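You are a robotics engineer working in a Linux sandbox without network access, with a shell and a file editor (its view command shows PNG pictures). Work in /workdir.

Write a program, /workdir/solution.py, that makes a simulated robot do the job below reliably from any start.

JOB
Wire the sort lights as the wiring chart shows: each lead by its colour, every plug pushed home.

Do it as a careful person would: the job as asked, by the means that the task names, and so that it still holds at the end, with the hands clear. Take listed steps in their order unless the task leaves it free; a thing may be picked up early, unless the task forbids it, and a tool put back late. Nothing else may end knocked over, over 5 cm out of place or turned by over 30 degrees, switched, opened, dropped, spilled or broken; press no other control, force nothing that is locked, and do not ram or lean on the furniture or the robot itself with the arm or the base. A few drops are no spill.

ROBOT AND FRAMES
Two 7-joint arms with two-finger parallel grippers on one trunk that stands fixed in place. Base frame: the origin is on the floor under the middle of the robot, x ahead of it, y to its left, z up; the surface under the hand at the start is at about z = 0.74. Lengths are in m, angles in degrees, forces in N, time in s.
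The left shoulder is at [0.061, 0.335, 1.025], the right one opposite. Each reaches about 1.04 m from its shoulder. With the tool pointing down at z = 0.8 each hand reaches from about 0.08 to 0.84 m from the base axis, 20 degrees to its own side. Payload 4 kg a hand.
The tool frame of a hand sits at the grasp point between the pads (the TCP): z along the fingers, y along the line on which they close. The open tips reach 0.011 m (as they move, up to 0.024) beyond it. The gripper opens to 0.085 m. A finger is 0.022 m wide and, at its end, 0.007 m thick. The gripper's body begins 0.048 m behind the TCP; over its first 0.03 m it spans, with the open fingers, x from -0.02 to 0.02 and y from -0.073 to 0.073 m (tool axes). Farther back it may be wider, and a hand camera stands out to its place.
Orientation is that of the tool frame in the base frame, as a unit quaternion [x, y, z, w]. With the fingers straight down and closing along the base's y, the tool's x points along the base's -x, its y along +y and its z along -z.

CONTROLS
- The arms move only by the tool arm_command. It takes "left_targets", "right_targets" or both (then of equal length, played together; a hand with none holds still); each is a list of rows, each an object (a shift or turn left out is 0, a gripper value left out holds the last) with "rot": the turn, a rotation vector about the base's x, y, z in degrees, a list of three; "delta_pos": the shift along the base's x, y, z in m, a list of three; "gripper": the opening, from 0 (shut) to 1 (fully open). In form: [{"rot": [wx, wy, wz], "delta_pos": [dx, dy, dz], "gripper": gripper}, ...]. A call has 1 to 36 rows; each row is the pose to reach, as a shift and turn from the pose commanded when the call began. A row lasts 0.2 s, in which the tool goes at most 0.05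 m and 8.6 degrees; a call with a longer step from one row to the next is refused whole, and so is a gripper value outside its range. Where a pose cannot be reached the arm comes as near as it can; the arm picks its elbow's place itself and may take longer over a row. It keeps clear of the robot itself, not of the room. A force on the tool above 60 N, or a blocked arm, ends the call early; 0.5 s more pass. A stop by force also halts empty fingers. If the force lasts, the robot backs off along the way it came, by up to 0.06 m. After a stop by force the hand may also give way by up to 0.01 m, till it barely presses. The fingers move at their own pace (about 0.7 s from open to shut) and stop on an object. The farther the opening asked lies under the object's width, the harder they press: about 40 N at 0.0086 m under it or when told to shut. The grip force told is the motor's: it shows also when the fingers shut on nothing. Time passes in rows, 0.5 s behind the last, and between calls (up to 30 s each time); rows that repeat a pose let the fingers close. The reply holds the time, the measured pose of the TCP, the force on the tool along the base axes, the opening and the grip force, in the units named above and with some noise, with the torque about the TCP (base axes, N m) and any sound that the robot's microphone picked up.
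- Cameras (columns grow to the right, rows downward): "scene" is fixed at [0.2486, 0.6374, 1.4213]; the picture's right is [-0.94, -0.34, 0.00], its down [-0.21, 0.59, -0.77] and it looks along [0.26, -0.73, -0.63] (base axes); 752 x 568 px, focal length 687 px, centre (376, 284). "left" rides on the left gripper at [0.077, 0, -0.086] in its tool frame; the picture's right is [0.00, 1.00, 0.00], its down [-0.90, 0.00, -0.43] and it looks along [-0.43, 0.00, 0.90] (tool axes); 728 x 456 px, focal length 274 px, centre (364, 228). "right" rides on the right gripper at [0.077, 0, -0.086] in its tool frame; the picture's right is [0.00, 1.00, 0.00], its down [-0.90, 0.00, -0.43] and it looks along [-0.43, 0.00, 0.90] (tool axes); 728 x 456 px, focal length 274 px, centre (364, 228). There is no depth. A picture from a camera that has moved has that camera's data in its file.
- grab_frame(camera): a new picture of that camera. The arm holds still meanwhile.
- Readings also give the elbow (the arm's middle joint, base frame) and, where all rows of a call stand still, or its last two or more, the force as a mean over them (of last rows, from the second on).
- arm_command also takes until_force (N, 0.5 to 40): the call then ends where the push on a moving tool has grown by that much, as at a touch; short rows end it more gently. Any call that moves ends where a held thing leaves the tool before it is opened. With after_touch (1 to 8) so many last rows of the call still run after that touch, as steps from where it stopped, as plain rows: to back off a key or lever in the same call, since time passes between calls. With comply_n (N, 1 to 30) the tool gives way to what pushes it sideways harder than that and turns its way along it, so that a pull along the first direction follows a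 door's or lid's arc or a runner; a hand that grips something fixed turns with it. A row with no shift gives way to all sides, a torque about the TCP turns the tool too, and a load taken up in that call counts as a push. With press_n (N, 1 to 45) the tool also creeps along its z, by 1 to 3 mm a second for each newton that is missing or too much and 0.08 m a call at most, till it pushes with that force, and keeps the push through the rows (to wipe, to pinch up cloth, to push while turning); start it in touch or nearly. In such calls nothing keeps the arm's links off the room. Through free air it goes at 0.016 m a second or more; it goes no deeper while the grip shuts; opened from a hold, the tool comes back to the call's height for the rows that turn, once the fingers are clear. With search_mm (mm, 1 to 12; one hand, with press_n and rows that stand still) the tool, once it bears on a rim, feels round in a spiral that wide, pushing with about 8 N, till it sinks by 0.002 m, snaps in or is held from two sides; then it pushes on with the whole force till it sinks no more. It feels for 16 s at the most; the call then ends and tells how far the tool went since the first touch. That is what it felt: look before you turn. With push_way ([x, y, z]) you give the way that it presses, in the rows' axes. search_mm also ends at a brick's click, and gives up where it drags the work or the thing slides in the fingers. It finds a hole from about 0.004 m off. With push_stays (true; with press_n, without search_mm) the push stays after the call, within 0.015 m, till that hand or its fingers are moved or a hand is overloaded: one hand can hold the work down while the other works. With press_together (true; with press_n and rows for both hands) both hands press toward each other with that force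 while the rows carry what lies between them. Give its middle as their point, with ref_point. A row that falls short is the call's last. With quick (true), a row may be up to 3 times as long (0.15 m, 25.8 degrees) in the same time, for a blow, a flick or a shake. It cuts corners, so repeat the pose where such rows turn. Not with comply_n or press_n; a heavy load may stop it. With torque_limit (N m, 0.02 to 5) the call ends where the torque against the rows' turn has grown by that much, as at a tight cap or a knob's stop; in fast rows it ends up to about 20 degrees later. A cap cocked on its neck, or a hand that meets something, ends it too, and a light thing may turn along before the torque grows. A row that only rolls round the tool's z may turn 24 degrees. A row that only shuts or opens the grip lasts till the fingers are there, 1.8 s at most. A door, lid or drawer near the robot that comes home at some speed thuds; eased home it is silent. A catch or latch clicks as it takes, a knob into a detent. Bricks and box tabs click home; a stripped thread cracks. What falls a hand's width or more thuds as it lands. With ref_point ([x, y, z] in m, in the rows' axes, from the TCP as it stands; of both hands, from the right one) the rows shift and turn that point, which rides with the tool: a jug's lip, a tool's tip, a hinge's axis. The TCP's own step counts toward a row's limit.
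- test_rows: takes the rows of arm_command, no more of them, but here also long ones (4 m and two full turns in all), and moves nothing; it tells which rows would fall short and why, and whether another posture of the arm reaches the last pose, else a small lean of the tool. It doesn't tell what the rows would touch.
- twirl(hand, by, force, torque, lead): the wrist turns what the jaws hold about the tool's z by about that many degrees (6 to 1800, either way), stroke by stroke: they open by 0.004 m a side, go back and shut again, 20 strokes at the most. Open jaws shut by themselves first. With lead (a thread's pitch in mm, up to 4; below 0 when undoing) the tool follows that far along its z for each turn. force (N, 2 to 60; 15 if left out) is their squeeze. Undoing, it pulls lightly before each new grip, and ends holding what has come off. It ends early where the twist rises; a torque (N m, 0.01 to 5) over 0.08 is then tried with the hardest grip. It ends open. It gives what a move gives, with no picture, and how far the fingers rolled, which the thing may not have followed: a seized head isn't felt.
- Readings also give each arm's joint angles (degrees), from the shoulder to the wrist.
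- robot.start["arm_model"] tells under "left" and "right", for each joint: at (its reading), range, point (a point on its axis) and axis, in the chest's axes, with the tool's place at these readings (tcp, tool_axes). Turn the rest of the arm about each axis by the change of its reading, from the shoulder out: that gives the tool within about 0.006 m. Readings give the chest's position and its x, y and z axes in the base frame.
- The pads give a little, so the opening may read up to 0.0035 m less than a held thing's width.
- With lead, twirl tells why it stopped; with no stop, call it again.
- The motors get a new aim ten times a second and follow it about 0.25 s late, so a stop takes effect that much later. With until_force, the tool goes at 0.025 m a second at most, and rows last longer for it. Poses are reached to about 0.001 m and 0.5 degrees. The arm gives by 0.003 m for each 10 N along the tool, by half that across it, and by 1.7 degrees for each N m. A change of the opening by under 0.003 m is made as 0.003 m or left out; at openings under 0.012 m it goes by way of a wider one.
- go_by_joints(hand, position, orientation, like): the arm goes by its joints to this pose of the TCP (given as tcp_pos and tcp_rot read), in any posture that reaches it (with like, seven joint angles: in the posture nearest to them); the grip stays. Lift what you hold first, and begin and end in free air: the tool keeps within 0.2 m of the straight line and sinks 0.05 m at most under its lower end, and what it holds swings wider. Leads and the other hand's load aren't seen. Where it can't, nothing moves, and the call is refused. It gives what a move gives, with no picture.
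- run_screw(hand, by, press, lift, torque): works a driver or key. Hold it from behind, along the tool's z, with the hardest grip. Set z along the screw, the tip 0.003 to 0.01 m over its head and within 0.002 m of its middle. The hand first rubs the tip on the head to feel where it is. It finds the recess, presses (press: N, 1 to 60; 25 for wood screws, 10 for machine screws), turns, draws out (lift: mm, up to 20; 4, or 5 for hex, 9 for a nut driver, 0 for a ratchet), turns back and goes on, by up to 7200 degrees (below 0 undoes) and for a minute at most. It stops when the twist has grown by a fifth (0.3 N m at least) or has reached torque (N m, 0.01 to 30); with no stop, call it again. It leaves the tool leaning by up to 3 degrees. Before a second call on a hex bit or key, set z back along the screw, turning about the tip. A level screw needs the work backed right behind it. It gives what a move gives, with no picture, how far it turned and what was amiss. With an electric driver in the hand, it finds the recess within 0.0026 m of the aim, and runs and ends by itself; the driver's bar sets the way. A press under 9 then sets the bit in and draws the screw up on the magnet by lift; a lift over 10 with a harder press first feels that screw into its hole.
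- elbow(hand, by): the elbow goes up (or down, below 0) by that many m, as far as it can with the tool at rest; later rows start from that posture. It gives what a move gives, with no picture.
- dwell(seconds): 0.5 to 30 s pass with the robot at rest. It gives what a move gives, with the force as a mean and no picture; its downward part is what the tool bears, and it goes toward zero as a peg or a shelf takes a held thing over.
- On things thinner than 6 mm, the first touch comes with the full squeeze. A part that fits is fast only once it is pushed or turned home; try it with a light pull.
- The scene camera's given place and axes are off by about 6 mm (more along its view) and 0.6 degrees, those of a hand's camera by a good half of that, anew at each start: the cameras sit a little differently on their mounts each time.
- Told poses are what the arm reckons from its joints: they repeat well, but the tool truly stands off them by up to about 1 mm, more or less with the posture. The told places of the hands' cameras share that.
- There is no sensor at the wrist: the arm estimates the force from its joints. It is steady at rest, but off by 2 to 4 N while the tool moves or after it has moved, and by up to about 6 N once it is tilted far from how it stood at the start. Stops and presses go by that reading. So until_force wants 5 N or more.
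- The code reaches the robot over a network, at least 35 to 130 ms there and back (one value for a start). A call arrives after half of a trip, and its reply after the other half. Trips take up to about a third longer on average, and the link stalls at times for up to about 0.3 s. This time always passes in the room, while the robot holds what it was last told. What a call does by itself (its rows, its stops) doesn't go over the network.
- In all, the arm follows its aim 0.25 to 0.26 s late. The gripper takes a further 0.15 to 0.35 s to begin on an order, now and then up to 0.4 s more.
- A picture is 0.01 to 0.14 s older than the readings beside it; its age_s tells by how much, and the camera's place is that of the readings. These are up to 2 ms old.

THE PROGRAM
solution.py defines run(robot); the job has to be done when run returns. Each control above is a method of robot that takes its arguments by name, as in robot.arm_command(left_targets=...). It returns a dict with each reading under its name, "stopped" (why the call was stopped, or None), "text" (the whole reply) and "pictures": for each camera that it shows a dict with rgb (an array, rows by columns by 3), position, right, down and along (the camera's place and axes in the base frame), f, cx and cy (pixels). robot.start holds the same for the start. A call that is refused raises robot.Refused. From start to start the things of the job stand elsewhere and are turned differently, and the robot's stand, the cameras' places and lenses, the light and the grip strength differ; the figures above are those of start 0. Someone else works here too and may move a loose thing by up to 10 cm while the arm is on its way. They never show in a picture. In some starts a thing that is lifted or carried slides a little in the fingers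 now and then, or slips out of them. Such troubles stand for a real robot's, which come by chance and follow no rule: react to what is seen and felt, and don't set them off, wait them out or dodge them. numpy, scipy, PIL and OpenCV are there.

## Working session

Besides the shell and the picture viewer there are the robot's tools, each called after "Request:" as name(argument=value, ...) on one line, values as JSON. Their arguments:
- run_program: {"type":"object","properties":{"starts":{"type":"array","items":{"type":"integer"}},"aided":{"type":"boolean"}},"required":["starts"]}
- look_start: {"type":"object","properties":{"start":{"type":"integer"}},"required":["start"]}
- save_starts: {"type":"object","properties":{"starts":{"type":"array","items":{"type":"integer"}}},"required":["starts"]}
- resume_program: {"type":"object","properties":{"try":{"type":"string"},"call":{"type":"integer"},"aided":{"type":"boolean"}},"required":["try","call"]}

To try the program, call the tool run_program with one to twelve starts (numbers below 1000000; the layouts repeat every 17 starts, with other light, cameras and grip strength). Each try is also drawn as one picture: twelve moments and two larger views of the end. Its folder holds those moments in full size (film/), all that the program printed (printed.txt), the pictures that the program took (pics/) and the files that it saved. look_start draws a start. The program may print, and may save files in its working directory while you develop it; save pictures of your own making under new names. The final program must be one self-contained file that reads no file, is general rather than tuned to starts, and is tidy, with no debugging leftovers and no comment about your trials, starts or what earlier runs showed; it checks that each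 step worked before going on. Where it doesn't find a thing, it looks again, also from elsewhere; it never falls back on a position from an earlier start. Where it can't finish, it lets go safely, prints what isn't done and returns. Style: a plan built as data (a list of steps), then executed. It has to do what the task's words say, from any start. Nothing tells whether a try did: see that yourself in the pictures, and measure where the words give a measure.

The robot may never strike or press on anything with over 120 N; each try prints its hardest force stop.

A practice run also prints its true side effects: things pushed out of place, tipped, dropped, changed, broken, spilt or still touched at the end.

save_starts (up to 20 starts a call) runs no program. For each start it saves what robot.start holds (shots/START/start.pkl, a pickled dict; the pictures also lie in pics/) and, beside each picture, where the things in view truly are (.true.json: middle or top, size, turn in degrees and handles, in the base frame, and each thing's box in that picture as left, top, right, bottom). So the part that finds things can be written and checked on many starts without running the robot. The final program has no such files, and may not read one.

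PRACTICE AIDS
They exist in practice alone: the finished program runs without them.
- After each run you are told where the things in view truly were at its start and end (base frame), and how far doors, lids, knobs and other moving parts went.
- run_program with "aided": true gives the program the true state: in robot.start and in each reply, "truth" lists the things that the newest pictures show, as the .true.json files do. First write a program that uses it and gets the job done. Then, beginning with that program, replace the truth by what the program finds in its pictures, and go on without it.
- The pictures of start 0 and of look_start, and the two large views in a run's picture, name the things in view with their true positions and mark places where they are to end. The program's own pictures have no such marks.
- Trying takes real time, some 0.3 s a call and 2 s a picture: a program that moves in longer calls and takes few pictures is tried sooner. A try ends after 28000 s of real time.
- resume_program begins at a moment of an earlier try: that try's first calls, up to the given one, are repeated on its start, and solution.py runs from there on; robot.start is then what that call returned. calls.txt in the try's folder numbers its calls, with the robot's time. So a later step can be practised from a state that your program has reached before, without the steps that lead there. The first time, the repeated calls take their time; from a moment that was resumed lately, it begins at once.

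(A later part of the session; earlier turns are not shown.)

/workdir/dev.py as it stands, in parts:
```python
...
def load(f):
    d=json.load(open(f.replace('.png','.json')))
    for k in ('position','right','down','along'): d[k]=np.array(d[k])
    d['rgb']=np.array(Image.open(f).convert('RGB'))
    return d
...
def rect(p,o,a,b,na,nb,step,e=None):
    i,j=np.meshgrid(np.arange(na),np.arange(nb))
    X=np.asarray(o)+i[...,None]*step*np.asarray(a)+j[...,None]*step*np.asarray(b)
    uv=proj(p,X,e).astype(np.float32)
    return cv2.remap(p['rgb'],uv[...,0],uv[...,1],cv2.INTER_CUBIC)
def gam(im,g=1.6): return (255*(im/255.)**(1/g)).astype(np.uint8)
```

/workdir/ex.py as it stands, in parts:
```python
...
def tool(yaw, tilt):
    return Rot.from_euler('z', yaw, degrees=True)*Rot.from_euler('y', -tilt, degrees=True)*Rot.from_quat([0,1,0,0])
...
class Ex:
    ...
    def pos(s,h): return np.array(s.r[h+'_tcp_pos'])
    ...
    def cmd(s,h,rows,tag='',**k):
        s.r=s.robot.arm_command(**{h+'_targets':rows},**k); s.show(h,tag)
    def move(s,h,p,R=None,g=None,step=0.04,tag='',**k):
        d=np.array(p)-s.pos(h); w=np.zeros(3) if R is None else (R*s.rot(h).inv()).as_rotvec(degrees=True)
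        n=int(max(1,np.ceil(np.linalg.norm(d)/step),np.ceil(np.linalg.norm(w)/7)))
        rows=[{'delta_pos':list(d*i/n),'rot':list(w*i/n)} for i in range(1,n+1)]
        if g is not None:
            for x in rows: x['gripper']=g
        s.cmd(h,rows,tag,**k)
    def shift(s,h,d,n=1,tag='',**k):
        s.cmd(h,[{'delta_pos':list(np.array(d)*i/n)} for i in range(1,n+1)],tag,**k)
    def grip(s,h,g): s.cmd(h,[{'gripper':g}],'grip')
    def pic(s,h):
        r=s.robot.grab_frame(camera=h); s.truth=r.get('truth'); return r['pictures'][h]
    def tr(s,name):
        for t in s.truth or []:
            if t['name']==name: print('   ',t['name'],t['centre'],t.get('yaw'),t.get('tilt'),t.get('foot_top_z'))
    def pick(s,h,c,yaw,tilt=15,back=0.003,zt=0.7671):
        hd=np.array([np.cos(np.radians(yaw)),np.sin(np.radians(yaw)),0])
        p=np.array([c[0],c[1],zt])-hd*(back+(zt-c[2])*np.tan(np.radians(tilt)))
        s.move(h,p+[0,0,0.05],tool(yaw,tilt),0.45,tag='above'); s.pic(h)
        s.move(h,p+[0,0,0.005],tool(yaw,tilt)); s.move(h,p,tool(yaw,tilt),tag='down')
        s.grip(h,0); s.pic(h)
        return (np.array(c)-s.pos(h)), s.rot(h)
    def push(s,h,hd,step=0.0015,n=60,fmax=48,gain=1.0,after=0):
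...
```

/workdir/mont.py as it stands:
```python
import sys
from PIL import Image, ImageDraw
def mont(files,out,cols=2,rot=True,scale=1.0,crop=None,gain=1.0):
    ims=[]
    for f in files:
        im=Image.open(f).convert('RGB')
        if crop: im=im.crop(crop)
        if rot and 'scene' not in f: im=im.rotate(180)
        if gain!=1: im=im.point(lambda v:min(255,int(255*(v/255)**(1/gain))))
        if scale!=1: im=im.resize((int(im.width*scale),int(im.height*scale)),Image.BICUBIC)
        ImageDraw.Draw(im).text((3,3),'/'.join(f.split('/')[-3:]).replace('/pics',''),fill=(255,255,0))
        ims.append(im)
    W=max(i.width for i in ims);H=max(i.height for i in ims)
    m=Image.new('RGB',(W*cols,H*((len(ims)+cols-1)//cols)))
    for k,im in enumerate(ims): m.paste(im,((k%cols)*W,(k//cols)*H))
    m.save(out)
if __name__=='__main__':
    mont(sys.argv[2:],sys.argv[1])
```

```bash
cd /workdir; cat runs/005_start0/printed.txt | sed 's/el \[[^]]*\]//' | cut -c1-200
```

```text
 36.2 [0.6062, 0.2916, 0.8008] [  0.  -15.2   0. ] F [1.2, 1.0, 0.3] T [-0.02, 0.1, 0.16] w 0.0129 39.6   
 37.2 [0.6145, 0.2902, 0.8007] [  0.  -15.2   0. ] F [-0.2, 0.1, 2.3] T [0.01, -0.01, 0.22] w 0.0129 40.1   
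push 37.9 [0.6156, 0.2907, 0.8007] [  0.  -15.2   0. ] F [-0.2, 0.6, 0.7] T [-0.02, -0.05, 0.17] w 0.0129 39.4   
push 38.7 [0.617, 0.2897, 0.8004] [  0.  -15.2   0. ] F [0.1, 0.2, 0.4] T [0.02, -0.01, 0.18] w 0.0129 39.9   
push 39.5 [0.6182, 0.2898, 0.8007] [ -0.1 -14.9  -0.1] F [-2.6, 0.1, 0.5] T [-0.12, 0.07, 0.09] w 0.0129 39.7   
push 40.4 [0.6194, 0.2897, 0.8009] [ -0.1 -15.1  -0.1] F [-5.5, 0.0, 1.9] T [-0.11, -0.1, 0.06] w 0.0129 39.4   
push 41.2 [0.6199, 0.2897, 0.8008] [ -0.2 -15.1   0. ] F [-6.4, -0.9, 2.8] T [0.02, 0.02, 0.09] w 0.0129 39.5   
push 41.9 [0.6205, 0.2896, 0.8006] [  0.1 -15.1   0.1] F [-8.7, -2.1, 1.4] T [0.07, -0.08, 0.1] w 0.0129 39.8   
push 42.7 [0.621, 0.2897, 0.8006] [  0.  -15.1   0. ] F [-9.5, -2.6, 3.2] T [-0.11, 0.12, 0.09] w 0.0129 39.7   
push 43.5 [0.6211, 0.29, 0.8008] [  0.  -14.7   0. ] F [-10.1, -2.9, 2.3] T [-0.17, 0.17, 0.06] w 0.0129 39.9   
push 44.2 [0.6218, 0.29, 0.8001] [ -0.2 -15.2   0. ] F [-11.2, -3.0, 2.8] T [-0.16, 0.14, 0.02] w 0.0129 39.5   
push 45.0 [0.6222, 0.29, 0.8003] [ -0.2 -14.9   0. ] F [-14.1, -3.8, 3.3] T [-0.06, 0.24, 0.06] w 0.0129 40.0   
push 45.7 [0.6223, 0.2896, 0.7999] [  0.4 -15.3  -0. ] F [-16.5, -3.2, 1.9] T [-0.09, 0.12, 0.0] w 0.0129 39.8   
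push 46.5 [0.6227, 0.2897, 0.8001] [ -0.1 -14.8   0. ] F [-16.0, -3.9, 3.5] T [-0.15, 0.4, -0.01] w 0.0129 40.3   
push 47.3 [0.6251, 0.2899, 0.7999] [ -0.1 -15.2  -0.2] F [-15.0, -3.5, 1.8] T [-0.26, 0.22, 0.01] w 0.0129 39.7   ['heard: snap']
push 48.0 [0.6265, 0.29, 0.8001] [ -0.2 -15.1  -0.2] F [-14.9, -5.2, -0.6] T [-0.17, 0.3, 0.05] w 0.0129 40.1   
push 48.8 [0.6265, 0.2898, 0.8002] [  0.1 -15.2   0.2] F [-16.5, -5.7, -2.0] T [-0.09, 0.36, 0.06] w 0.0129 39.5   
push 49.6 [0.6266, 0.2899, 0.8004] [  0.1 -14.9  -0. ] F [-18.8, -6.0, -1.1] T [-0.11, 0.28, 0.04] w 0.0129 40.1   
push 50.3 [0.6267, 0.2899, 0.8005] [  0.  -14.8  -0.1] F [-22.5, -6.5, -0.1] T [-0.1, 0.29, 0.07] w 0.0129 39.7   
push 51.1 [0.6267, 0.29, 0.8004] [ -0.1 -15.2  -0.1] F [-23.8, -7.1, 1.1] T [-0.07, 0.35, 0.05] w 0.0129 39.7   
push 51.8 [0.6282, 0.2898, 0.8005] [ -0.1 -14.9   0. ] F [-24.2, -7.9, 0.6] T [0.02, 0.52, 0.13] w 0.0129 39.7   
push 52.6 [0.629, 0.2901, 0.8005] [  0.3 -15.2  -0.1] F [-23.9, -7.7, 0.0] T [-0.21, 0.51, 0.12] w 0.0129 39.7   
push 53.4 [0.6308, 0.2899, 0.8006] [ -0.2 -15.3   0.4] F [-23.5, -7.3, 1.1] T [-0.22, 0.64, 0.05] w 0.0129 39.6   
push 54.1 [0.6319, 0.2901, 0.8005] [ -0.1 -15.2  -0.3] F [-24.9, -8.0, 0.5] T [-0.09, 0.34, 0.09] w 0.0129 39.7   
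push 54.9 [0.6334, 0.2896, 0.8007] [ -0.  -15.2   0.2] F [-24.0, -8.0, 1.2] T [-0.07, 0.61, 0.02] w 0.0129 39.5   
push 55.6 [0.6334, 0.2896, 0.8007] [ -0.  -15.2   0.2] F [-26.6, -7.9, 2.0] T [-0.02, 0.56, 0.01] w 0.0129 39.5   
push 56.4 [0.6335, 0.2897, 0.8008] [ -0.  -15.1   0.2] F [-30.1, -8.5, 3.1] T [-0.09, 0.56, 0.04] w 0.0129 39.9   
push 57.3 [0.6336, 0.2898, 0.8008] [  0.  -14.9  -0.2] F [-33.5, -7.9, 5.2] T [-0.02, 0.67, 0.0] w 0.0129 39.8   
push 58.0 [0.6336, 0.2899, 0.8008] [  0.  -14.8  -0.4] F [-35.2, -7.2, 6.1] T [-0.36, 0.64, -0.07] w 0.0129 39.9   
push 58.8 [0.6336, 0.2898, 0.8008] [  0.1 -14.9  -0.3] F [-36.6, -8.9, 6.9] T [-0.36, 0.69, -0.04] w 0.0129 39.8   
push 59.6 [0.6336, 0.2897, 0.8007] [ -0.1 -14.9   0. ] F [-37.5, -10.7, 7.7] T [-0.38, 0.69, 0.03] w 0.0129 40.0   
push 60.4 [0.6336, 0.2897, 0.8008] [ -0.1 -14.8   0.1] F [-39.3, -11.9, 8.1] T [-0.36, 0.62, 0.05] w 0.0129 40.1   
push 61.2 [0.6336, 0.2897, 0.8007] [ -0.1 -14.9   0.3] F [-40.0, -12.5, 9.2] T [-0.47, 0.69, -0.03] w 0.0129 39.6   
push 61.9 [0.6336, 0.2897, 0.8007] [ -0.1 -14.8   0.1] F [-40.6, -14.5, 9.7] T [-0.22, 0.69, 0.02] w 0.0129 39.7   
push 62.7 [0.6335, 0.2898, 0.8007] [ -0.3 -15.1   0.1] F [-42.4, -16.2, 10.5] T [-0.17, 0.65, 0.06] w 0.0129 39.7   
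    red plug [0.635, 0.29, 0.78] -90.0 90 [0.773, 0.787]
    red plug [0.585, 0.145, 0.747] -93.0 90 [0.739, 0.754]
dwell 63.9 [0.6336, 0.2898, 0.8007] [ -0.3 -15.1   0.1] F [-42.1, -16.3, 10.4] T [-0.16, 0.66, 0.09] w 0.0129 39.7   
push 64.6 [0.6334, 0.2898, 0.8006] [ -0.1 -15.3   0.1] F [-40.3, -15.1, 9.0] T [-0.07, 0.75, 0.08] w 0.0129 39.9   
push 65.4 [0.6332, 0.2898, 0.8005] [ -0.1 -15.7  -0.1] F [-38.0, -12.7, 6.9] T [-0.19, 0.88, 0.03] w 0.0129 39.7   
push 66.1 [0.6333, 0.2899, 0.8005] [ -0.1 -15.6  -0.2] F [-35.4, -10.8, 4.2] T [-0.39, 0.78, -0.04] w 0.0129 39.8   
push 66.9 [0.6334, 0.2898, 0.8006] [ -0.1 -15.3  -0.1] F [-29.0, -13.1, 1.2] T [-0.29, 0.56, 0.0] w 0.0129 39.9   
push 67.7 [0.6334, 0.2898, 0.8006] [ -0.1 -15.5  -0.1] F [-24.8, -13.8, -1.1] T [-0.16, 0.55, 0.06] w 0.0129 40.2   
push 68.4 [0.6333, 0.2898, 0.8005] [ -0.2 -15.6   0.3] F [-19.1, -14.2, -2.9] T [-0.29, 0.56, 0.04] w 0.0129 39.2   
push 69.2 [0.6335, 0.2899, 0.8007] [ -0.5 -15.2   0.2] F [-12.9, -13.7, -3.9] T [-0.16, 0.57, 0.18] w 0.0129 39.8   
push 69.9 [0.6334, 0.2897, 0.8007] [ -0.1 -15.3   0.3] F [-7.4, -14.2, -6.7] T [-0.19, 0.48, -0.06] w 0.0129 39.9   
    red plug [0.635, 0.29, 0.78] -90.0 90 [0.773, 0.787]
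    red plug [0.585, 0.145, 0.747] -93.0 90 [0.739, 0.754]
grip 71.8 [0.6334, 0.2896, 0.8007] [ -0.1 -15.3   0.3] F [1.4, -0.1, 1.5] T [0.12, 0.19, 0.2] w 0.0382 0.0   
up 73.0 [0.62, 0.3013, 0.8572] [  0.5 -16.8   1.2] F [3.0, 1.3, 0.3] T [-0.21, 0.32, 0.11] w 0.0382 0.1   
    red plug [0.635, 0.29, 0.78] -90.0 90 [0.773, 0.787]
    red plug [0.585, 0.145, 0.747] -93.0 90 [0.739, 0.754]
```

```bash
cd /workdir
cat > t3.py <<'EOF'
from dev import *
out=[]
for i in range(17):
    p=load(f'shots/{i}/pics/000_right.png')
    im=gam(rect(p,[0.85,0.1,0.74],[0,-1,0],[-1,0,0],440,290,0.002))
    for y in np.arange(0,-0.8,-0.1):
        u=int((0.1-y)/0.002); cv2.line(im,(u,280),(u,290),(0,255,255)); cv2.putText(im,f'{y:.1f}',(u-15,275),0,0.35,(0,255,255))
    for x in np.arange(0.3,0.85,0.1):
        v=int((0.85-x)/0.002); cv2.line(im,(430,v),(440,v),(0,255,255)); cv2.putText(im,f'{x:.1f}',(405,v),0,0.35,(0,255,255))
    cv2.putText(im,str(i),(5,15),0,0.6,(255,255,0))
    out.append(im)
out+= [out[0]*0]*3
Image.fromarray(np.vstack([np.hstack(out[k*4:k*4+4]) for k in range(5)])).save('v/a.png')
EOF
python3 t3.py
```

```text
(no output)
```

View /workdir/v/a.png

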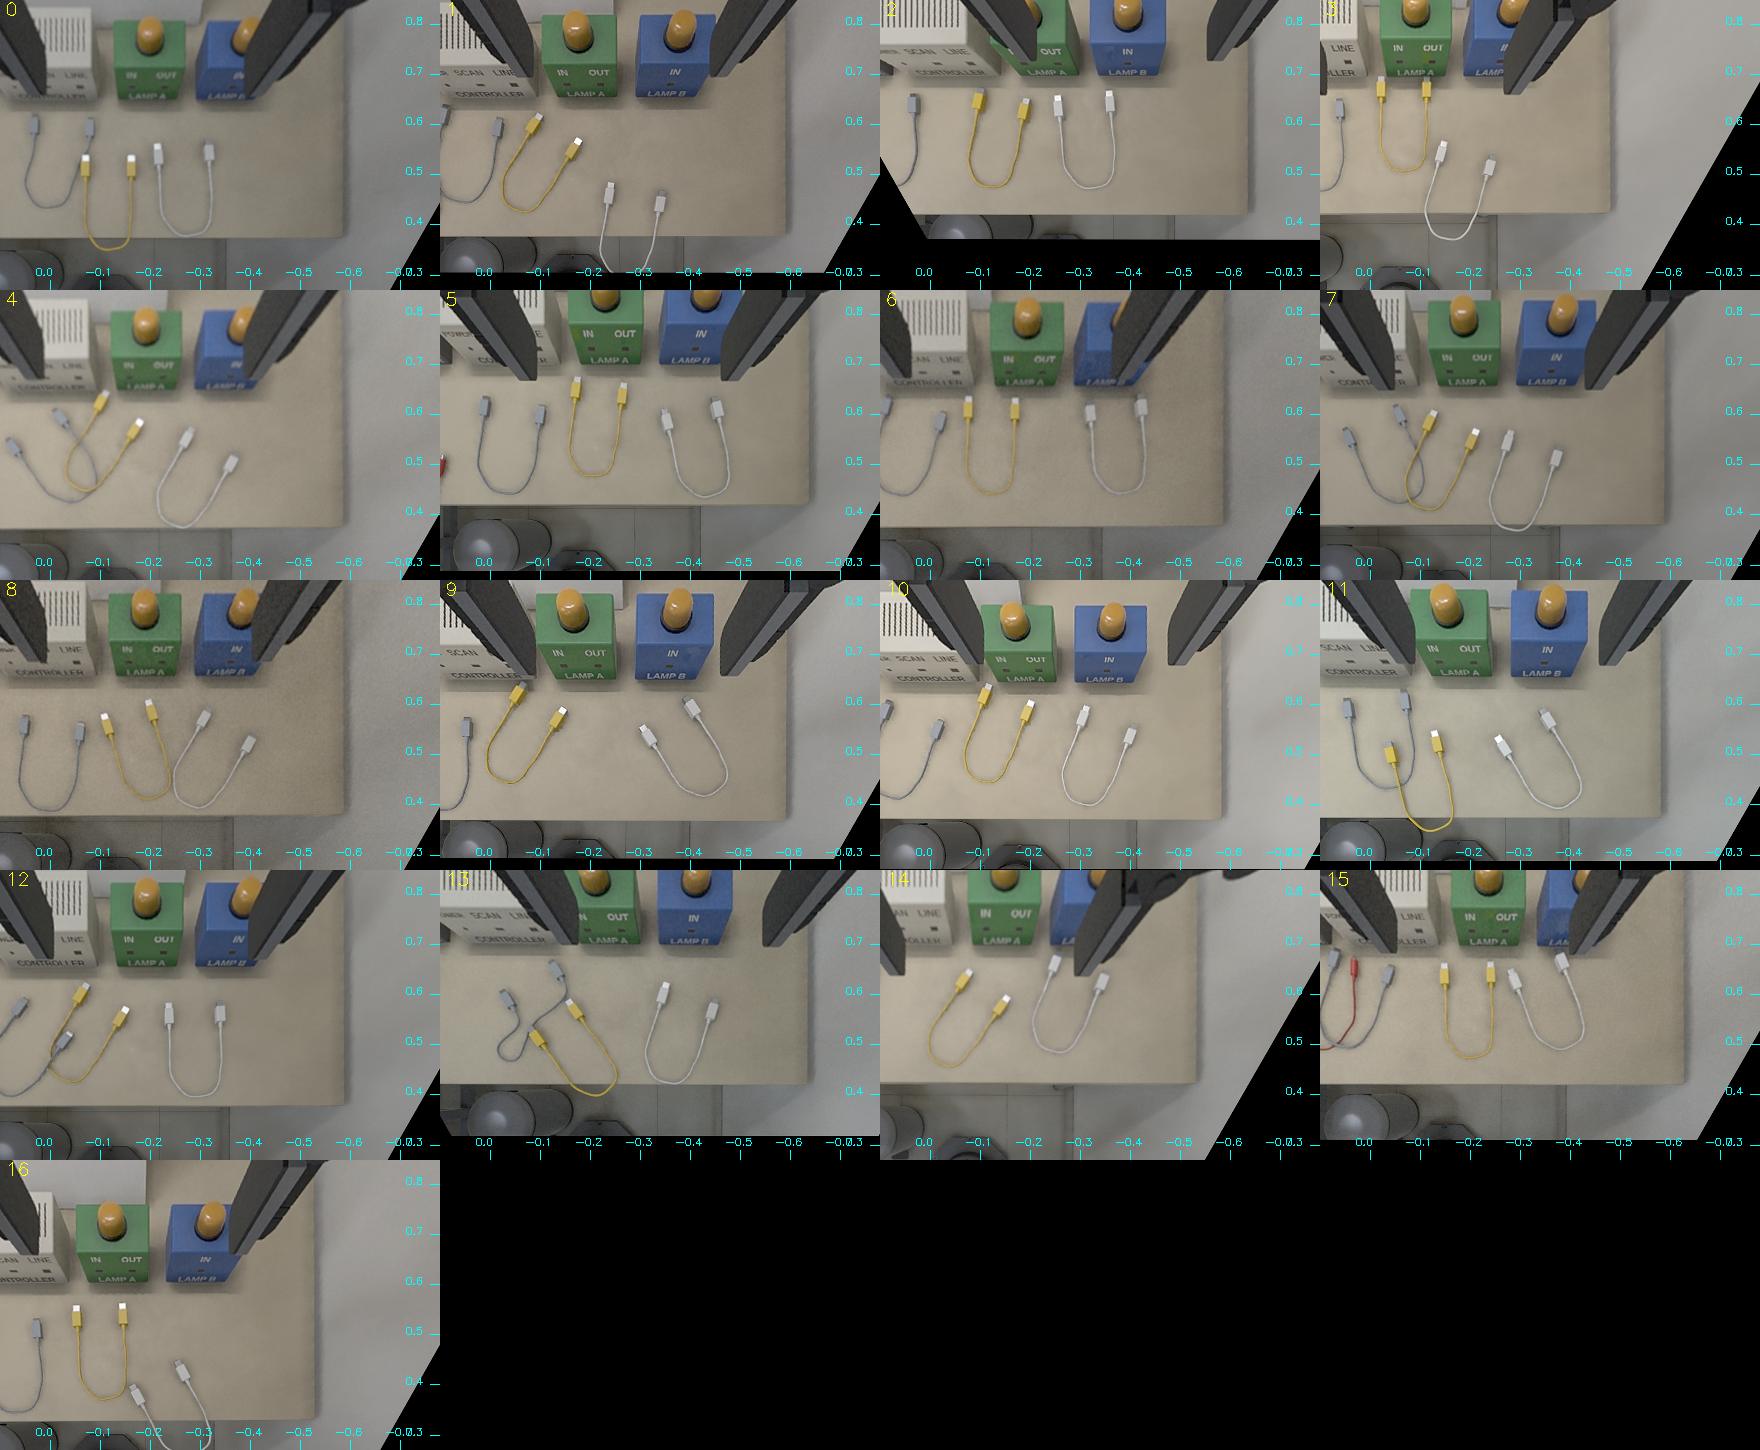

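```bash
cd /workdir
cat > solution.py <<'EOF'
import sys; sys.path.insert(0,'/workdir')
from ex import *
def probe(E,h,p,R,nose,offs):
    show=E.show
    for dy,dz in offs:
        E.show=lambda *a:None
        q=p+[-nose-0.002,dy/1000,dz/1000]
        E.move(h,q,R); E.move(h,q,R)
        q0=E.pos(h); f0=np.array(E.r[h+'_wrist_force'])
        E.shift(h,[0.008,0,0],8,until_force=5)
        print('off',((q0-p)*1000).round(1)[1:],'-> depth',((E.pos(h)-p+[nose,0,0])*1000).round(1),(np.array(E.r[h+'_wrist_force'])-f0).round(1),(E.r['stopped'] or '')[:30])
        E.shift(h,[-0.009,0,0],2)
    E.show=show
def run(robot):
    E=Ex(robot); h='left'
    E.r=robot.elbow(hand='right',by=0.2); E.show('right','elbow')
    E.move('right',[0.36,-0.30,1.05],tool(0,15))
    offs=[(0,0),(1,0),(-1,0),(2,0),(-2,0),(0,1),(0,-1),(0,2),(0,-2),(0,0)]
    E.move(h,[0.55,0.05,0.85],tool(0,15))
    off,R=E.pick(h,[0.595,0.033,0.7455],-3)
    loc=R.inv().apply(off)
    S=np.array([0.650,0.165,0.780]); R=tool(0,15)
    E.shift(h,[0,0,0.034],3,'lift'); E.pic(h); E.tr('grey plug')
    p=S-[0.015,0,0]-R.apply(loc)
    E.move(h,p-[0.025,0,0],R); E.move(h,p-[0.025,0,0],R); E.pic(h); E.tr('grey plug')
    probe(E,h,p,R,0.009,offs)
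    E.move(h,p-[0.011,0,0],R); E.move(h,p-[0.011,0,0],R); E.pic(h); E.tr('grey plug')
    E.push(h,[1,0,0],after=1,n=30,fmax=35)
    E.pic(h); E.tr('grey plug')
    E.shift(h,[-0.01,0,0],3)
    E.grip(h,0.45)
    E.shift(h,[-0.02,0,0.05],3,'up'); E.pic(h); E.tr('grey plug')
    E.move(h,[0.36,0.33,1.05],tool(0,15))
    h='right'
    E.move(h,[0.50,-0.25,0.85],tool(0,15))
    off,R=E.pick(h,[0.543,-0.311,0.747],5)
    loc=R.inv().apply(off)
    S=np.array([0.650,-0.350,0.780]); R=tool(0,15)
    E.shift(h,[0,0,0.034],3,'lift'); E.pic(h); E.tr('white plug')
    p=S-[0.015,0,0]-R.apply(loc)
    E.move(h,p-[0.025,0,0],R); E.move(h,p-[0.025,0,0],R); E.pic(h); E.tr('white plug')
    probe(E,h,p,R,0.013,offs)
    E.move(h,p-[0.015,0,0],R); E.move(h,p-[0.015,0,0],R); E.pic(h); E.tr('white plug')
    E.push(h,[1,0,0],after=1,n=30,fmax=35)
    E.pic(h); E.tr('white plug')
    E.shift(h,[-0.01,0,0],3)
    E.grip(h,0.45)
    E.shift(h,[-0.02,0,0.05],3,'up'); E.pic(h); E.tr('white plug')
EOF
```

```text
(no output)
```

Request:
run_program(starts=[0], aided=true)

```text
start 0: the program ran to its end; ended at 161 s after 167 calls; force stops 0; side effects: none; picture: runs/006_start0/film.png
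truly, at the start (base frame, m): red lead middle [0.487, 0.227, 0.743]; red plug middle [0.595, 0.295, 0.746], turned -94.0 degrees; red plug middle [0.585, 0.145, 0.746], turned -94.0 degrees; grey lead middle [0.495, -0.001, 0.743]; grey plug middle [0.595, 0.033, 0.745], turned -93.0 degrees; grey plug middle [0.589, -0.077, 0.745], turned -93.0 degrees; yellow lead middle [0.41, -0.114, 0.743]; yellow plug middle [0.511, -0.069, 0.747], turned -90.0 degrees; yellow plug middle [0.511, -0.159, 0.747], turned -90.0 degrees; white lead middle [0.438, -0.27, 0.743]; white plug middle [0.535, -0.212, 0.747], turned -85.0 degrees; white plug middle [0.543, -0.311, 0.747], turned -85.0 degrees
truly, at the end (base frame, m): red lead middle [0.487, 0.227, 0.743]; red plug middle [0.595, 0.295, 0.746], turned -94.0 degrees; red plug middle [0.585, 0.145, 0.746], turned -94.0 degrees; grey lead middle [0.534, 0.087, 0.752]; grey plug middle [0.634, 0.165, 0.78], turned -90.0 degrees; grey plug middle [0.589, -0.058, 0.745], turned -132.0 degrees; yellow lead middle [0.41, -0.114, 0.743]; yellow plug middle [0.511, -0.069, 0.747], turned -90.0 degrees; yellow plug middle [0.511, -0.159, 0.747], turned -90.0 degrees; white lead middle [0.491, -0.321, 0.743]; white plug middle [0.538, -0.213, 0.747], turned -58.0 degrees; white plug middle [0.622, -0.347, 0.747], turned -80.0 degrees; wiring chart middle [0.885, -0.077, 0.873], turned -88.0 degrees
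] w 0.0172 39.8 el [0.3359, -0.4219, 1.3289]  
push 150.2 [0.6159, -0.3509, 0.8014] [ -0.3 -14.5   0.3] F [-31.7, 10.1, 1.2] T [0.01, 0.96, 0.33] w 0.0172 39.8 el [0.3352, -0.422, 1.3299]  
push 150.9 [0.6159, -0.3526, 0.801] [ -0.2 -14.6   0.4] F [-30.9, 10.4, 1.1] T [-0.08, 0.98, 0.15] w 0.0172 39.9 el [0.3351, -0.423, 1.3301]  
push 151.7 [0.6161, -0.3526, 0.8013] [ -0.1 -14.1   0. ] F [-29.3, 9.4, 0.1] T [-0.13, 0.93, 0.2] w 0.0172 40.4 el [0.3362, -0.422, 1.3288]  
push 152.4 [0.6161, -0.3527, 0.8012] [ -0.1 -14.2   0.2] F [-29.3, 8.4, 0.4] T [-0.27, 1.1, 0.12] w 0.0172 39.9 el [0.3359, -0.424, 1.329]  
push 153.7 [0.6159, -0.3522, 0.801] [ -0.1 -14.6   0.1] F [-0.5, 1.1, 0.1] T [-0.14, 0.34, 0.01] w 0.0168 40.0 el [0.334, -0.422, 1.3299] stopped in row 1 (right hand): the arm was blocked; the commanded pose is now the measured one ['stops so far: 1', 'stopped in row 1 (right hand): the arm was blocked; the commanded pose is now the measured one']
push 154.4 [0.616, -0.3525, 0.801] [ -0.2 -14.2   0.1] F [-3.6, 0.3, 0.7] T [-0.03, 0.28, -0.08] w 0.0168 39.8 el [0.335, -0.4221, 1.3289]  ['stops so far: 1']
push 155.2 [0.6159, -0.3517, 0.801] [ -0.1 -14.7   0.3] F [-5.6, -1.4, -1.4] T [-0.09, 0.31, -0.2] w 0.0168 40.0 el [0.334, -0.4231, 1.3301]  ['stops so far: 1']
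push 156.0 [0.616, -0.3513, 0.8016] [ -0.1 -14.4   0.1] F [-7.8, -1.8, -2.0] T [-0.24, 0.44, -0.21] w 0.0168 39.6 el [0.335, -0.423, 1.33]  ['stops so far: 1']
push 156.7 [0.6161, -0.3514, 0.8018] [ -0.6 -14.1   1. ] F [-10.9, -1.2, -0.7] T [-0.19, 0.37, -0.12] w 0.0168 40.2 el [0.3351, -0.4271, 1.3279]  ['stops so far: 1']
push 157.5 [0.6159, -0.3512, 0.8015] [ -0.1 -14.7   0. ] F [-13.4, -1.5, -0.1] T [-0.22, 0.54, -0.28] w 0.0168 39.7 el [0.3353, -0.421, 1.33]  ['stops so far: 1']
    white plug [0.538, -0.213, 0.747] -58.0 90 [0.74, 0.754]
    white plug [0.623, -0.352, 0.78] -90.0 90 [0.773, 0.787]
 158.7 [0.6145, -0.3487, 0.8056] [  0.2 -16.1   0.3] F [0.5, 1.5, -2.2] T [-0.23, 0.27, -0.16] w 0.0168 39.8 el [0.329, -0.4188, 1.3358]  ['stops so far: 1']
grip 160.1 [0.6144, -0.3484, 0.8051] [  0.2 -16.1   0.3] F [0.6, 1.4, -1.4] T [-0.23, 0.09, -0.16] w 0.0386 0.0 el [0.3291, -0.4191, 1.3351]  ['stops so far: 1']
up 161.4 [0.5935, -0.3485, 0.8549] [  0.2 -16.1   0.2] F [0.2, 1.6, -0.6] T [-0.36, 0.31, -0.1] w 0.0386 0.1 el [0.2891, -0.4241, 1.365]  ['stops so far: 1']
    white plug [0.538, -0.213, 0.747] -58.0 90 [0.74, 0.754]
    white plug [0.622, -0.347, 0.747] -80.0 90 [0.74, 0.754]
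```

```bash
cd /workdir; cat runs/006_start0/printed.txt | sed 's/T \[[^]]*\]//' | cut -c1-200 | head -75
```

```text
elbow 1.8 [0.4258, -0.1724, 1.1151] [0. 0. 0.] F [-0.2, 1.0, -0.5]  w 0.085 0.0 el [0.146, -0.3169, 1.4359]  ['right hand out of reach, approached as far as the arm can: row 1']
 3.3 [0.3599, -0.2999, 1.0502] [  0.2 -15.2   0.1] F [-0.3, 2.0, 0.2]  w 0.085 0.1 el [-0.0209, -0.337, 1.4378]  
 6.2 [0.5507, 0.0501, 0.8512] [  0.3 -15.2  -0.1] F [1.3, 0.6, 1.3]  w 0.085 0.1 el [0.307, 0.2301, 1.351]  
above 8.4 [0.5859, 0.0338, 0.8166] [ -3.4 -14.9   0.1] F [1.2, 0.3, 0.4]  w 0.0382 0.0 el [0.341, 0.2149, 1.316]  
 9.4 [0.5858, 0.0333, 0.7716] [ -2.9 -15.1   0. ] F [0.6, -0.7, 0.5]  w 0.0382 0.1 el [0.356, 0.199, 1.2939]  
down 10.2 [0.5858, 0.033, 0.7671] [ -2.9 -15.1   0. ] F [1.6, -0.2, 0.6]  w 0.0382 0.1 el [0.357, 0.1979, 1.2919]  
grip 12.0 [0.5858, 0.033, 0.7672] [ -2.9 -15.1   0. ] F [2.2, -0.4, 1.3]  w 0.0168 39.6 el [0.357, 0.1979, 1.2919]  
lift 13.2 [0.5861, 0.0336, 0.8014] [ -2.9 -15.1   0. ] F [1.7, 0.5, -0.8]  w 0.0168 39.1 el [0.3469, 0.211, 1.3091]  
    grey plug [0.595, 0.033, 0.78] -93.0 90 [0.774, 0.785]
    grey plug [0.589, -0.077, 0.745] -93.0 90 [0.74, 0.751]
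 14.6 [0.6006, 0.1642, 0.8015] [ -0.1 -14.7  -0.1] F [0.5, -1.3, 1.5]  w 0.0168 40.0 el [0.3469, 0.291, 1.3299]  
 15.4 [0.6008, 0.1642, 0.8015] [ -0.2 -14.7   0. ] F [1.1, -1.6, 1.5]  w 0.0168 40.0 el [0.347, 0.29, 1.3302]  
    grey plug [0.61, 0.164, 0.78] -90.0 90 [0.774, 0.785]
    grey plug [0.59, -0.071, 0.745] -128.0 90 [0.74, 0.751]
off [-0.8  0.7] -> depth [ 1.  -0.2 -0.1] [-1.6  0.8 -0.4] stopped in row 6 (left hand): 
off [1.8 0.5] -> depth [1.4 0.9 0.3] [-0.3 -0.9  0.1] stopped in row 6 (left hand): 
off [-1.2  0.7] -> depth [ 0.3 -0.7  0.2] [ 0.2 -0.8  0. ] stopped in row 6 (left hand): 
off [2.  0.6] -> depth [-0.   2.4 -0.1] [ 1.4 -1.4  0.4] stopped in row 7 (left hand): 
off [-2.6  0.5] -> depth [-0.3 -2.5  0.1] [-1.6 -1.  -0.1] stopped in row 4 (left hand): 
off [-0.2  1.4] -> depth [ 0.3 -0.2 -0.1] [-1.4  1.2  0. ] stopped in row 4 (left hand): 
off [ 0.2 -0.7] -> depth [-0.3  0.4  0.1] [ 0.2  0.2 -0.9] stopped in row 3 (left hand): 
off [-0.3  2.5] -> depth [ 0.7 -0.4  1.5] [ 1.2  0.5 -1.9] stopped in row 6 (left hand): 
off [-0.1 -2.4] -> depth [ 0.2 -0.  -1.9] [0.7 0.1 0.1] stopped in row 7 (left hand): 
off [-0.9 -0. ] -> depth [-0.1 -0.5  0.7] [ 0.6 -1.   1.2] stopped in row 4 (left hand): 
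 57.5 [0.6151, 0.1644, 0.8018] [  0.1 -15.2  -0.1] F [0.3, 0.6, 0.5]  w 0.0168 40.0 el [0.3549, 0.296, 1.3229]  
 59.1 [0.6148, 0.1645, 0.802] [ -0.4 -14.9   0. ] F [0.5, -0.3, 0.2]  w 0.0168 40.0 el [0.3549, 0.2969, 1.323]  
    grey plug [0.623, 0.165, 0.78] -90.0 88 [0.774, 0.787]
    grey plug [0.589, -0.058, 0.745] -132.0 90 [0.74, 0.751]
push 60.8 [0.616, 0.1651, 0.8025] [ -0.4 -14.9   0. ] F [1.9, 0.5, 0.9]  w 0.0168 40.1 el [0.356, 0.2979, 1.3218]  
push 61.5 [0.6172, 0.1648, 0.8025] [ -0.4 -14.9   0.2] F [-0.6, 2.5, 3.0]  w 0.0168 39.4 el [0.356, 0.297, 1.322]  
push 62.3 [0.6177, 0.1642, 0.8025] [ -0.3 -14.9   0.1] F [-2.8, 2.6, 4.9]  w 0.0168 39.5 el [0.3571, 0.2961, 1.321]  
push 63.0 [0.6182, 0.1643, 0.8026] [ -0.4 -14.8   0.2] F [-5.9, 3.0, 5.6]  w 0.0168 39.3 el [0.357, 0.2971, 1.321]  
push 63.8 [0.6189, 0.1647, 0.8025] [ -0.2 -15.1  -0.2] F [-9.0, 0.3, 8.2]  w 0.0168 39.6 el [0.3577, 0.299, 1.3209]  
push 64.7 [0.619, 0.1646, 0.8027] [ -0.2 -14.7   0. ] F [-10.5, 1.6, 9.5]  w 0.0168 39.3 el [0.3581, 0.2991, 1.3199]  
push 65.4 [0.619, 0.1646, 0.8026] [ -0.2 -14.6   0. ] F [-14.2, 1.3, 11.9]  w 0.0168 40.1 el [0.3589, 0.2988, 1.3201]  
push 66.2 [0.6194, 0.1647, 0.802] [ -0.8 -14.7   0.6] F [-14.8, 3.4, 10.7]  w 0.0168 39.9 el [0.359, 0.297, 1.3189]  
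push 66.9 [0.6207, 0.1649, 0.801] [ -0.3 -14.9  -0.1] F [-15.7, 4.6, 11.0]  w 0.0168 39.5 el [0.3602, 0.299, 1.319]  
push 67.7 [0.6207, 0.1648, 0.8009] [ -0.2 -14.9  -0.1] F [-16.8, 4.4, 10.2]  w 0.0168 39.7 el [0.3599, 0.299, 1.318]  
push 68.5 [0.6208, 0.1648, 0.801] [ -0.1 -14.6   0. ] F [-18.1, 4.5, 9.9]  w 0.0168 40.1 el [0.3599, 0.299, 1.318]  
push 69.2 [0.6222, 0.1646, 0.8011] [ -0.5 -14.6   0.3] F [-18.3, 4.1, 8.6]  w 0.0168 39.7 el [0.361, 0.298, 1.3171]  
push 70.0 [0.6251, 0.1647, 0.8009] [ -0.5 -15.1  -0.1] F [-16.3, 3.2, 5.5]  w 0.0168 40.1 el [0.3609, 0.3, 1.3169]  ['heard: snap']
push 70.7 [0.6259, 0.1648, 0.8009] [ -0.6 -14.8  -0. ] F [-17.4, 3.8, 5.5]  w 0.0168 39.2 el [0.362, 0.3001, 1.316]  
    grey plug [0.634, 0.165, 0.78] -90.0 91 [0.774, 0.786]
    grey plug [0.589, -0.058, 0.745] -132.0 90 [0.74, 0.751]
 72.0 [0.6256, 0.1648, 0.8006] [ -0.2 -15.7  -0.3] F [0.4, 2.1, -3.0]  w 0.0168 39.4 el [0.36, 0.2979, 1.318]  
grip 73.5 [0.6256, 0.1647, 0.8008] [ -0.2 -15.7  -0.2] F [2.5, 0.7, 1.1]  w 0.0386 0.2 el [0.36, 0.2979, 1.318]  
up 74.7 [0.6047, 0.1631, 0.8525] [ -0.  -16.3  -0.6] F [1.2, 0.8, 2.5]  w 0.0386 0.0 el [0.3239, 0.309, 1.3521]  
    grey plug [0.634, 0.165, 0.78] -90.0 91 [0.773, 0.786]
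    grey plug [0.589, -0.058, 0.745] -132.0 90 [0.74, 0.751]
 77.9 [0.3614, 0.3294, 1.0506] [ -0.6 -15.1  -0. ] F [0.7, -0.6, 0.7]  w 0.0386 0.0 el [-0.02, 0.36, 1.437]  
 80.0 [0.4997, -0.25, 0.8495] [  0.4 -15.1  -0. ] F [-0.3, 1.2, 0.4]  w 0.085 0.1 el [0.2428, -0.306, 1.4031]  
above 81.5 [0.5344, -0.3119, 0.8181] [  4.4 -14.8   0.2] F [0.3, 1.6, -0.1]  w 0.0386 0.1 el [0.2869, -0.3822, 1.3749]  
 82.5 [0.5344, -0.3108, 0.7711] [  5.4 -15.   -0.2] F [0.6, 1.6, 0.7]  w 0.0386 0.0 el [0.3229, -0.365, 1.3509]  
down 83.3 [0.5355, -0.3121, 0.7683] [  4.8 -14.8   0.2] F [0.5, 1.0, 0.2]  w 0.0386 0.0 el [0.325, -0.3681, 1.349]  
grip 84.6 [0.5356, -0.3123, 0.7683] [  4.8 -14.8   0.2] F [0.4, 0.7, 2.2]  w 0.0168 40.1 el [0.325, -0.3681, 1.349]  
lift 85.9 [0.5351, -0.3124, 0.8017] [  4.8 -14.8   0.2] F [0.6, 1.0, -1.9]  w 0.0168 40.0 el [0.2998, -0.382, 1.3668]  
    white plug [0.535, -0.212, 0.747] -85.0 90 [0.74, 0.754]
    white plug [0.543, -0.312, 0.78] -85.0 90 [0.773, 0.787]
 86.9 [0.6028, -0.3509, 0.801] [ -0.1 -15.2   0.3] F [-1.2, 1.0, -0.8]  w 0.0168 39.9 el [0.327, -0.411, 1.34]  
 87.7 [0.6028, -0.3509, 0.8011] [  0.2 -14.9  -0.5] F [-0.2, 1.4, -0.5]  w 0.0168 39.3 el [0.3279, -0.4059, 1.34]  
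    white plug [0.537, -0.212, 0.747] -66.0 90 [0.74, 0.754]
    white plug [0.611, -0.352, 0.78] -90.0 90 [0.773, 0.787]
off [-1.  -0.2] -> depth [ 1.2 -0.4 -1.1] [-0.7 -0.2 -1.2] stopped in row 7 (right hand):
off [0.8 0.5] -> depth [ 1.   0.8 -0.1] [-1.9  0.3  0.7] stopped in row 6 (right hand):
off [-1.3  1.4] -> depth [ 1.1 -1.1  0.2] [-0.8 -0.3 -0.1] stopped in row 7 (right hand):
off [ 2.5 -0.2] -> depth [ 1.2  2.7 -0.5] [ 0.5  0.7 -0.4] stopped in row 8 (right hand):
off [-1.5  0.3] -> depth [ 1.2 -1.7 -0.4] [-0.6  0.2 -0.7] stopped in row 7 (right hand):
off [0.1 0.9] -> depth [ 0.9 -0.1  0.9] [-0.3  0.8 -0.6] stopped in row 6 (right hand):
off [-0.1 -0.3] -> depth [ 1.2 -0.4 -1.1] [ 0.1 -1.1  0. ] stopped in row 7 (right hand):
off [-0.2  2.8] -> depth [1.2 0.2 2.2] [-0.2  0.   1.5] stopped in row 7 (right hand):
off [ 0.  -2.1] -> depth [ 1.   0.  -2.2] [-0.9  0.7 -0.3] stopped in row 7 (right hand):
off [0.1 0.2] -> depth [ 0.9 -0.6 -0.2] [-1.8  1.2  0.3] stopped in row 7 (right hand):
 133.2 [0.6129, -0.351, 0.8009] [  0.  -14.9  -0.2] F [-1.0, 0.6, -0.2]  w 0.0168 39.7 el [0.3331, -0.416, 1.333]  
 134.0 [0.6126, -0.3509, 0.8021] [ -0.2 -14.7   0.4] F [0.7, -0.3, -0.8]  w 0.0168 39.8 el [0.3321, -0.42, 1.3332]  
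    white plug [0.538, -0.213, 0.747] -58.0 90 [0.74, 0.754]
```

```bash
cd /workdir; python3 -c "
from mont import *; import glob
f=sorted(glob.glob('runs/006_start0/pics/*left.png'))[2:7]+sorted(glob.glob('runs/006_start0/pics/*right.png'))[2:7]; print(f)
mont(f,'v/a.png',cols=5,scale=2.5,crop=(290,220,440,400),gain=1.6)"
```

```text
['runs/006_start0/pics/011_left.png', 'runs/006_start0/pics/013_left.png', 'runs/006_start0/pics/016_left.png', 'runs/006_start0/pics/067_left.png', 'runs/006_start0/pics/084_left.png', 'runs/006_start0/pics/098_right.png', 'runs/006_start0/pics/101_right.png', 'runs/006_start0/pics/104_right.png', 'runs/006_start0/pics/155_right.png', 'runs/006_start0/pics/189_right.png']
```

View /workdir/v/a.png

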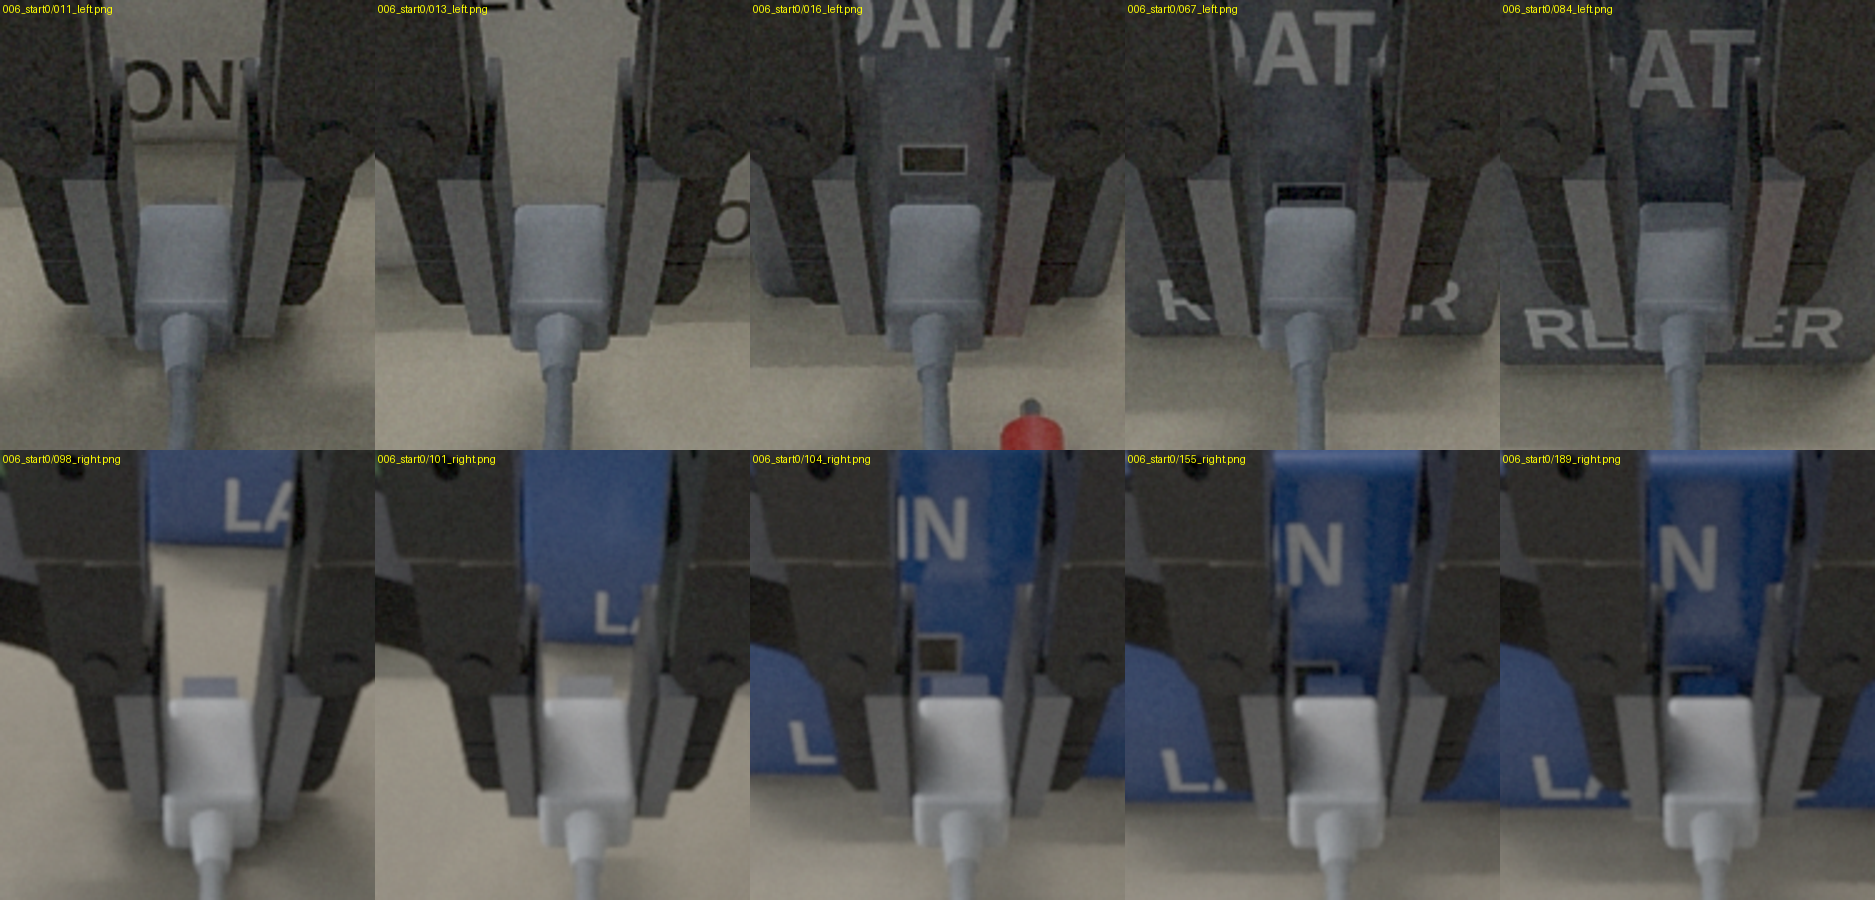

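```bash
cd /workdir
grep -n " 87.[0-9] s" runs/006_start0/calls.txt; cat > solution.py <<'EOF'
import sys; sys.path.insert(0,'/workdir')
from ex import *
def run(robot):
    E=Ex(robot); h='right'; R=tool(0,15)
    p=np.array([0.6275,-0.345,0.801]); nose=0.013
    show=E.show
    for dy,dz in [(0,0),(1,0),(-1,0),(2,0),(-2,0),(0,1),(0,-1),(0,2),(0,-2)]:
        E.show=lambda *a:None
        q=p+[-nose-0.002,dy/1000,dz/1000]
        E.move(h,q,R); E.move(h,q,R)
        q0=E.pos(h); f0=np.array(E.r[h+'_wrist_force'])
        E.shift(h,[0.009,0,0],6)
        print('off',((q0-p)*1000).round(1)[1:],'-> depth',((E.pos(h)-p+[nose,0,0])*1000).round(1),(np.array(E.r[h+'_wrist_force'])-f0).round(1),(E.r['stopped'] or '')[:30])
        E.shift(h,[-0.014,0,0],3)
    E.pic(h); E.tr('white plug')
    for dy,dz in [(3,0),(0,3),(-2.5,-2.5)]:
        E.show=lambda *a:None
        q=p+[-nose-0.002,dy/1000,dz/1000]
        E.move(h,q,R); E.move(h,q,R)
        E.show=show; E.show(h)
        E.cmd(h,[{}]*3,'search',press_n=9,search_mm=5,push_way=[1,0,0])
        E.pic(h); E.tr('white plug')
        E.shift(h,[-0.014,0,0],3)
EOF
```

```text
88:88 87.7 s arm_command
89:89 87.7 s grab_frame
```

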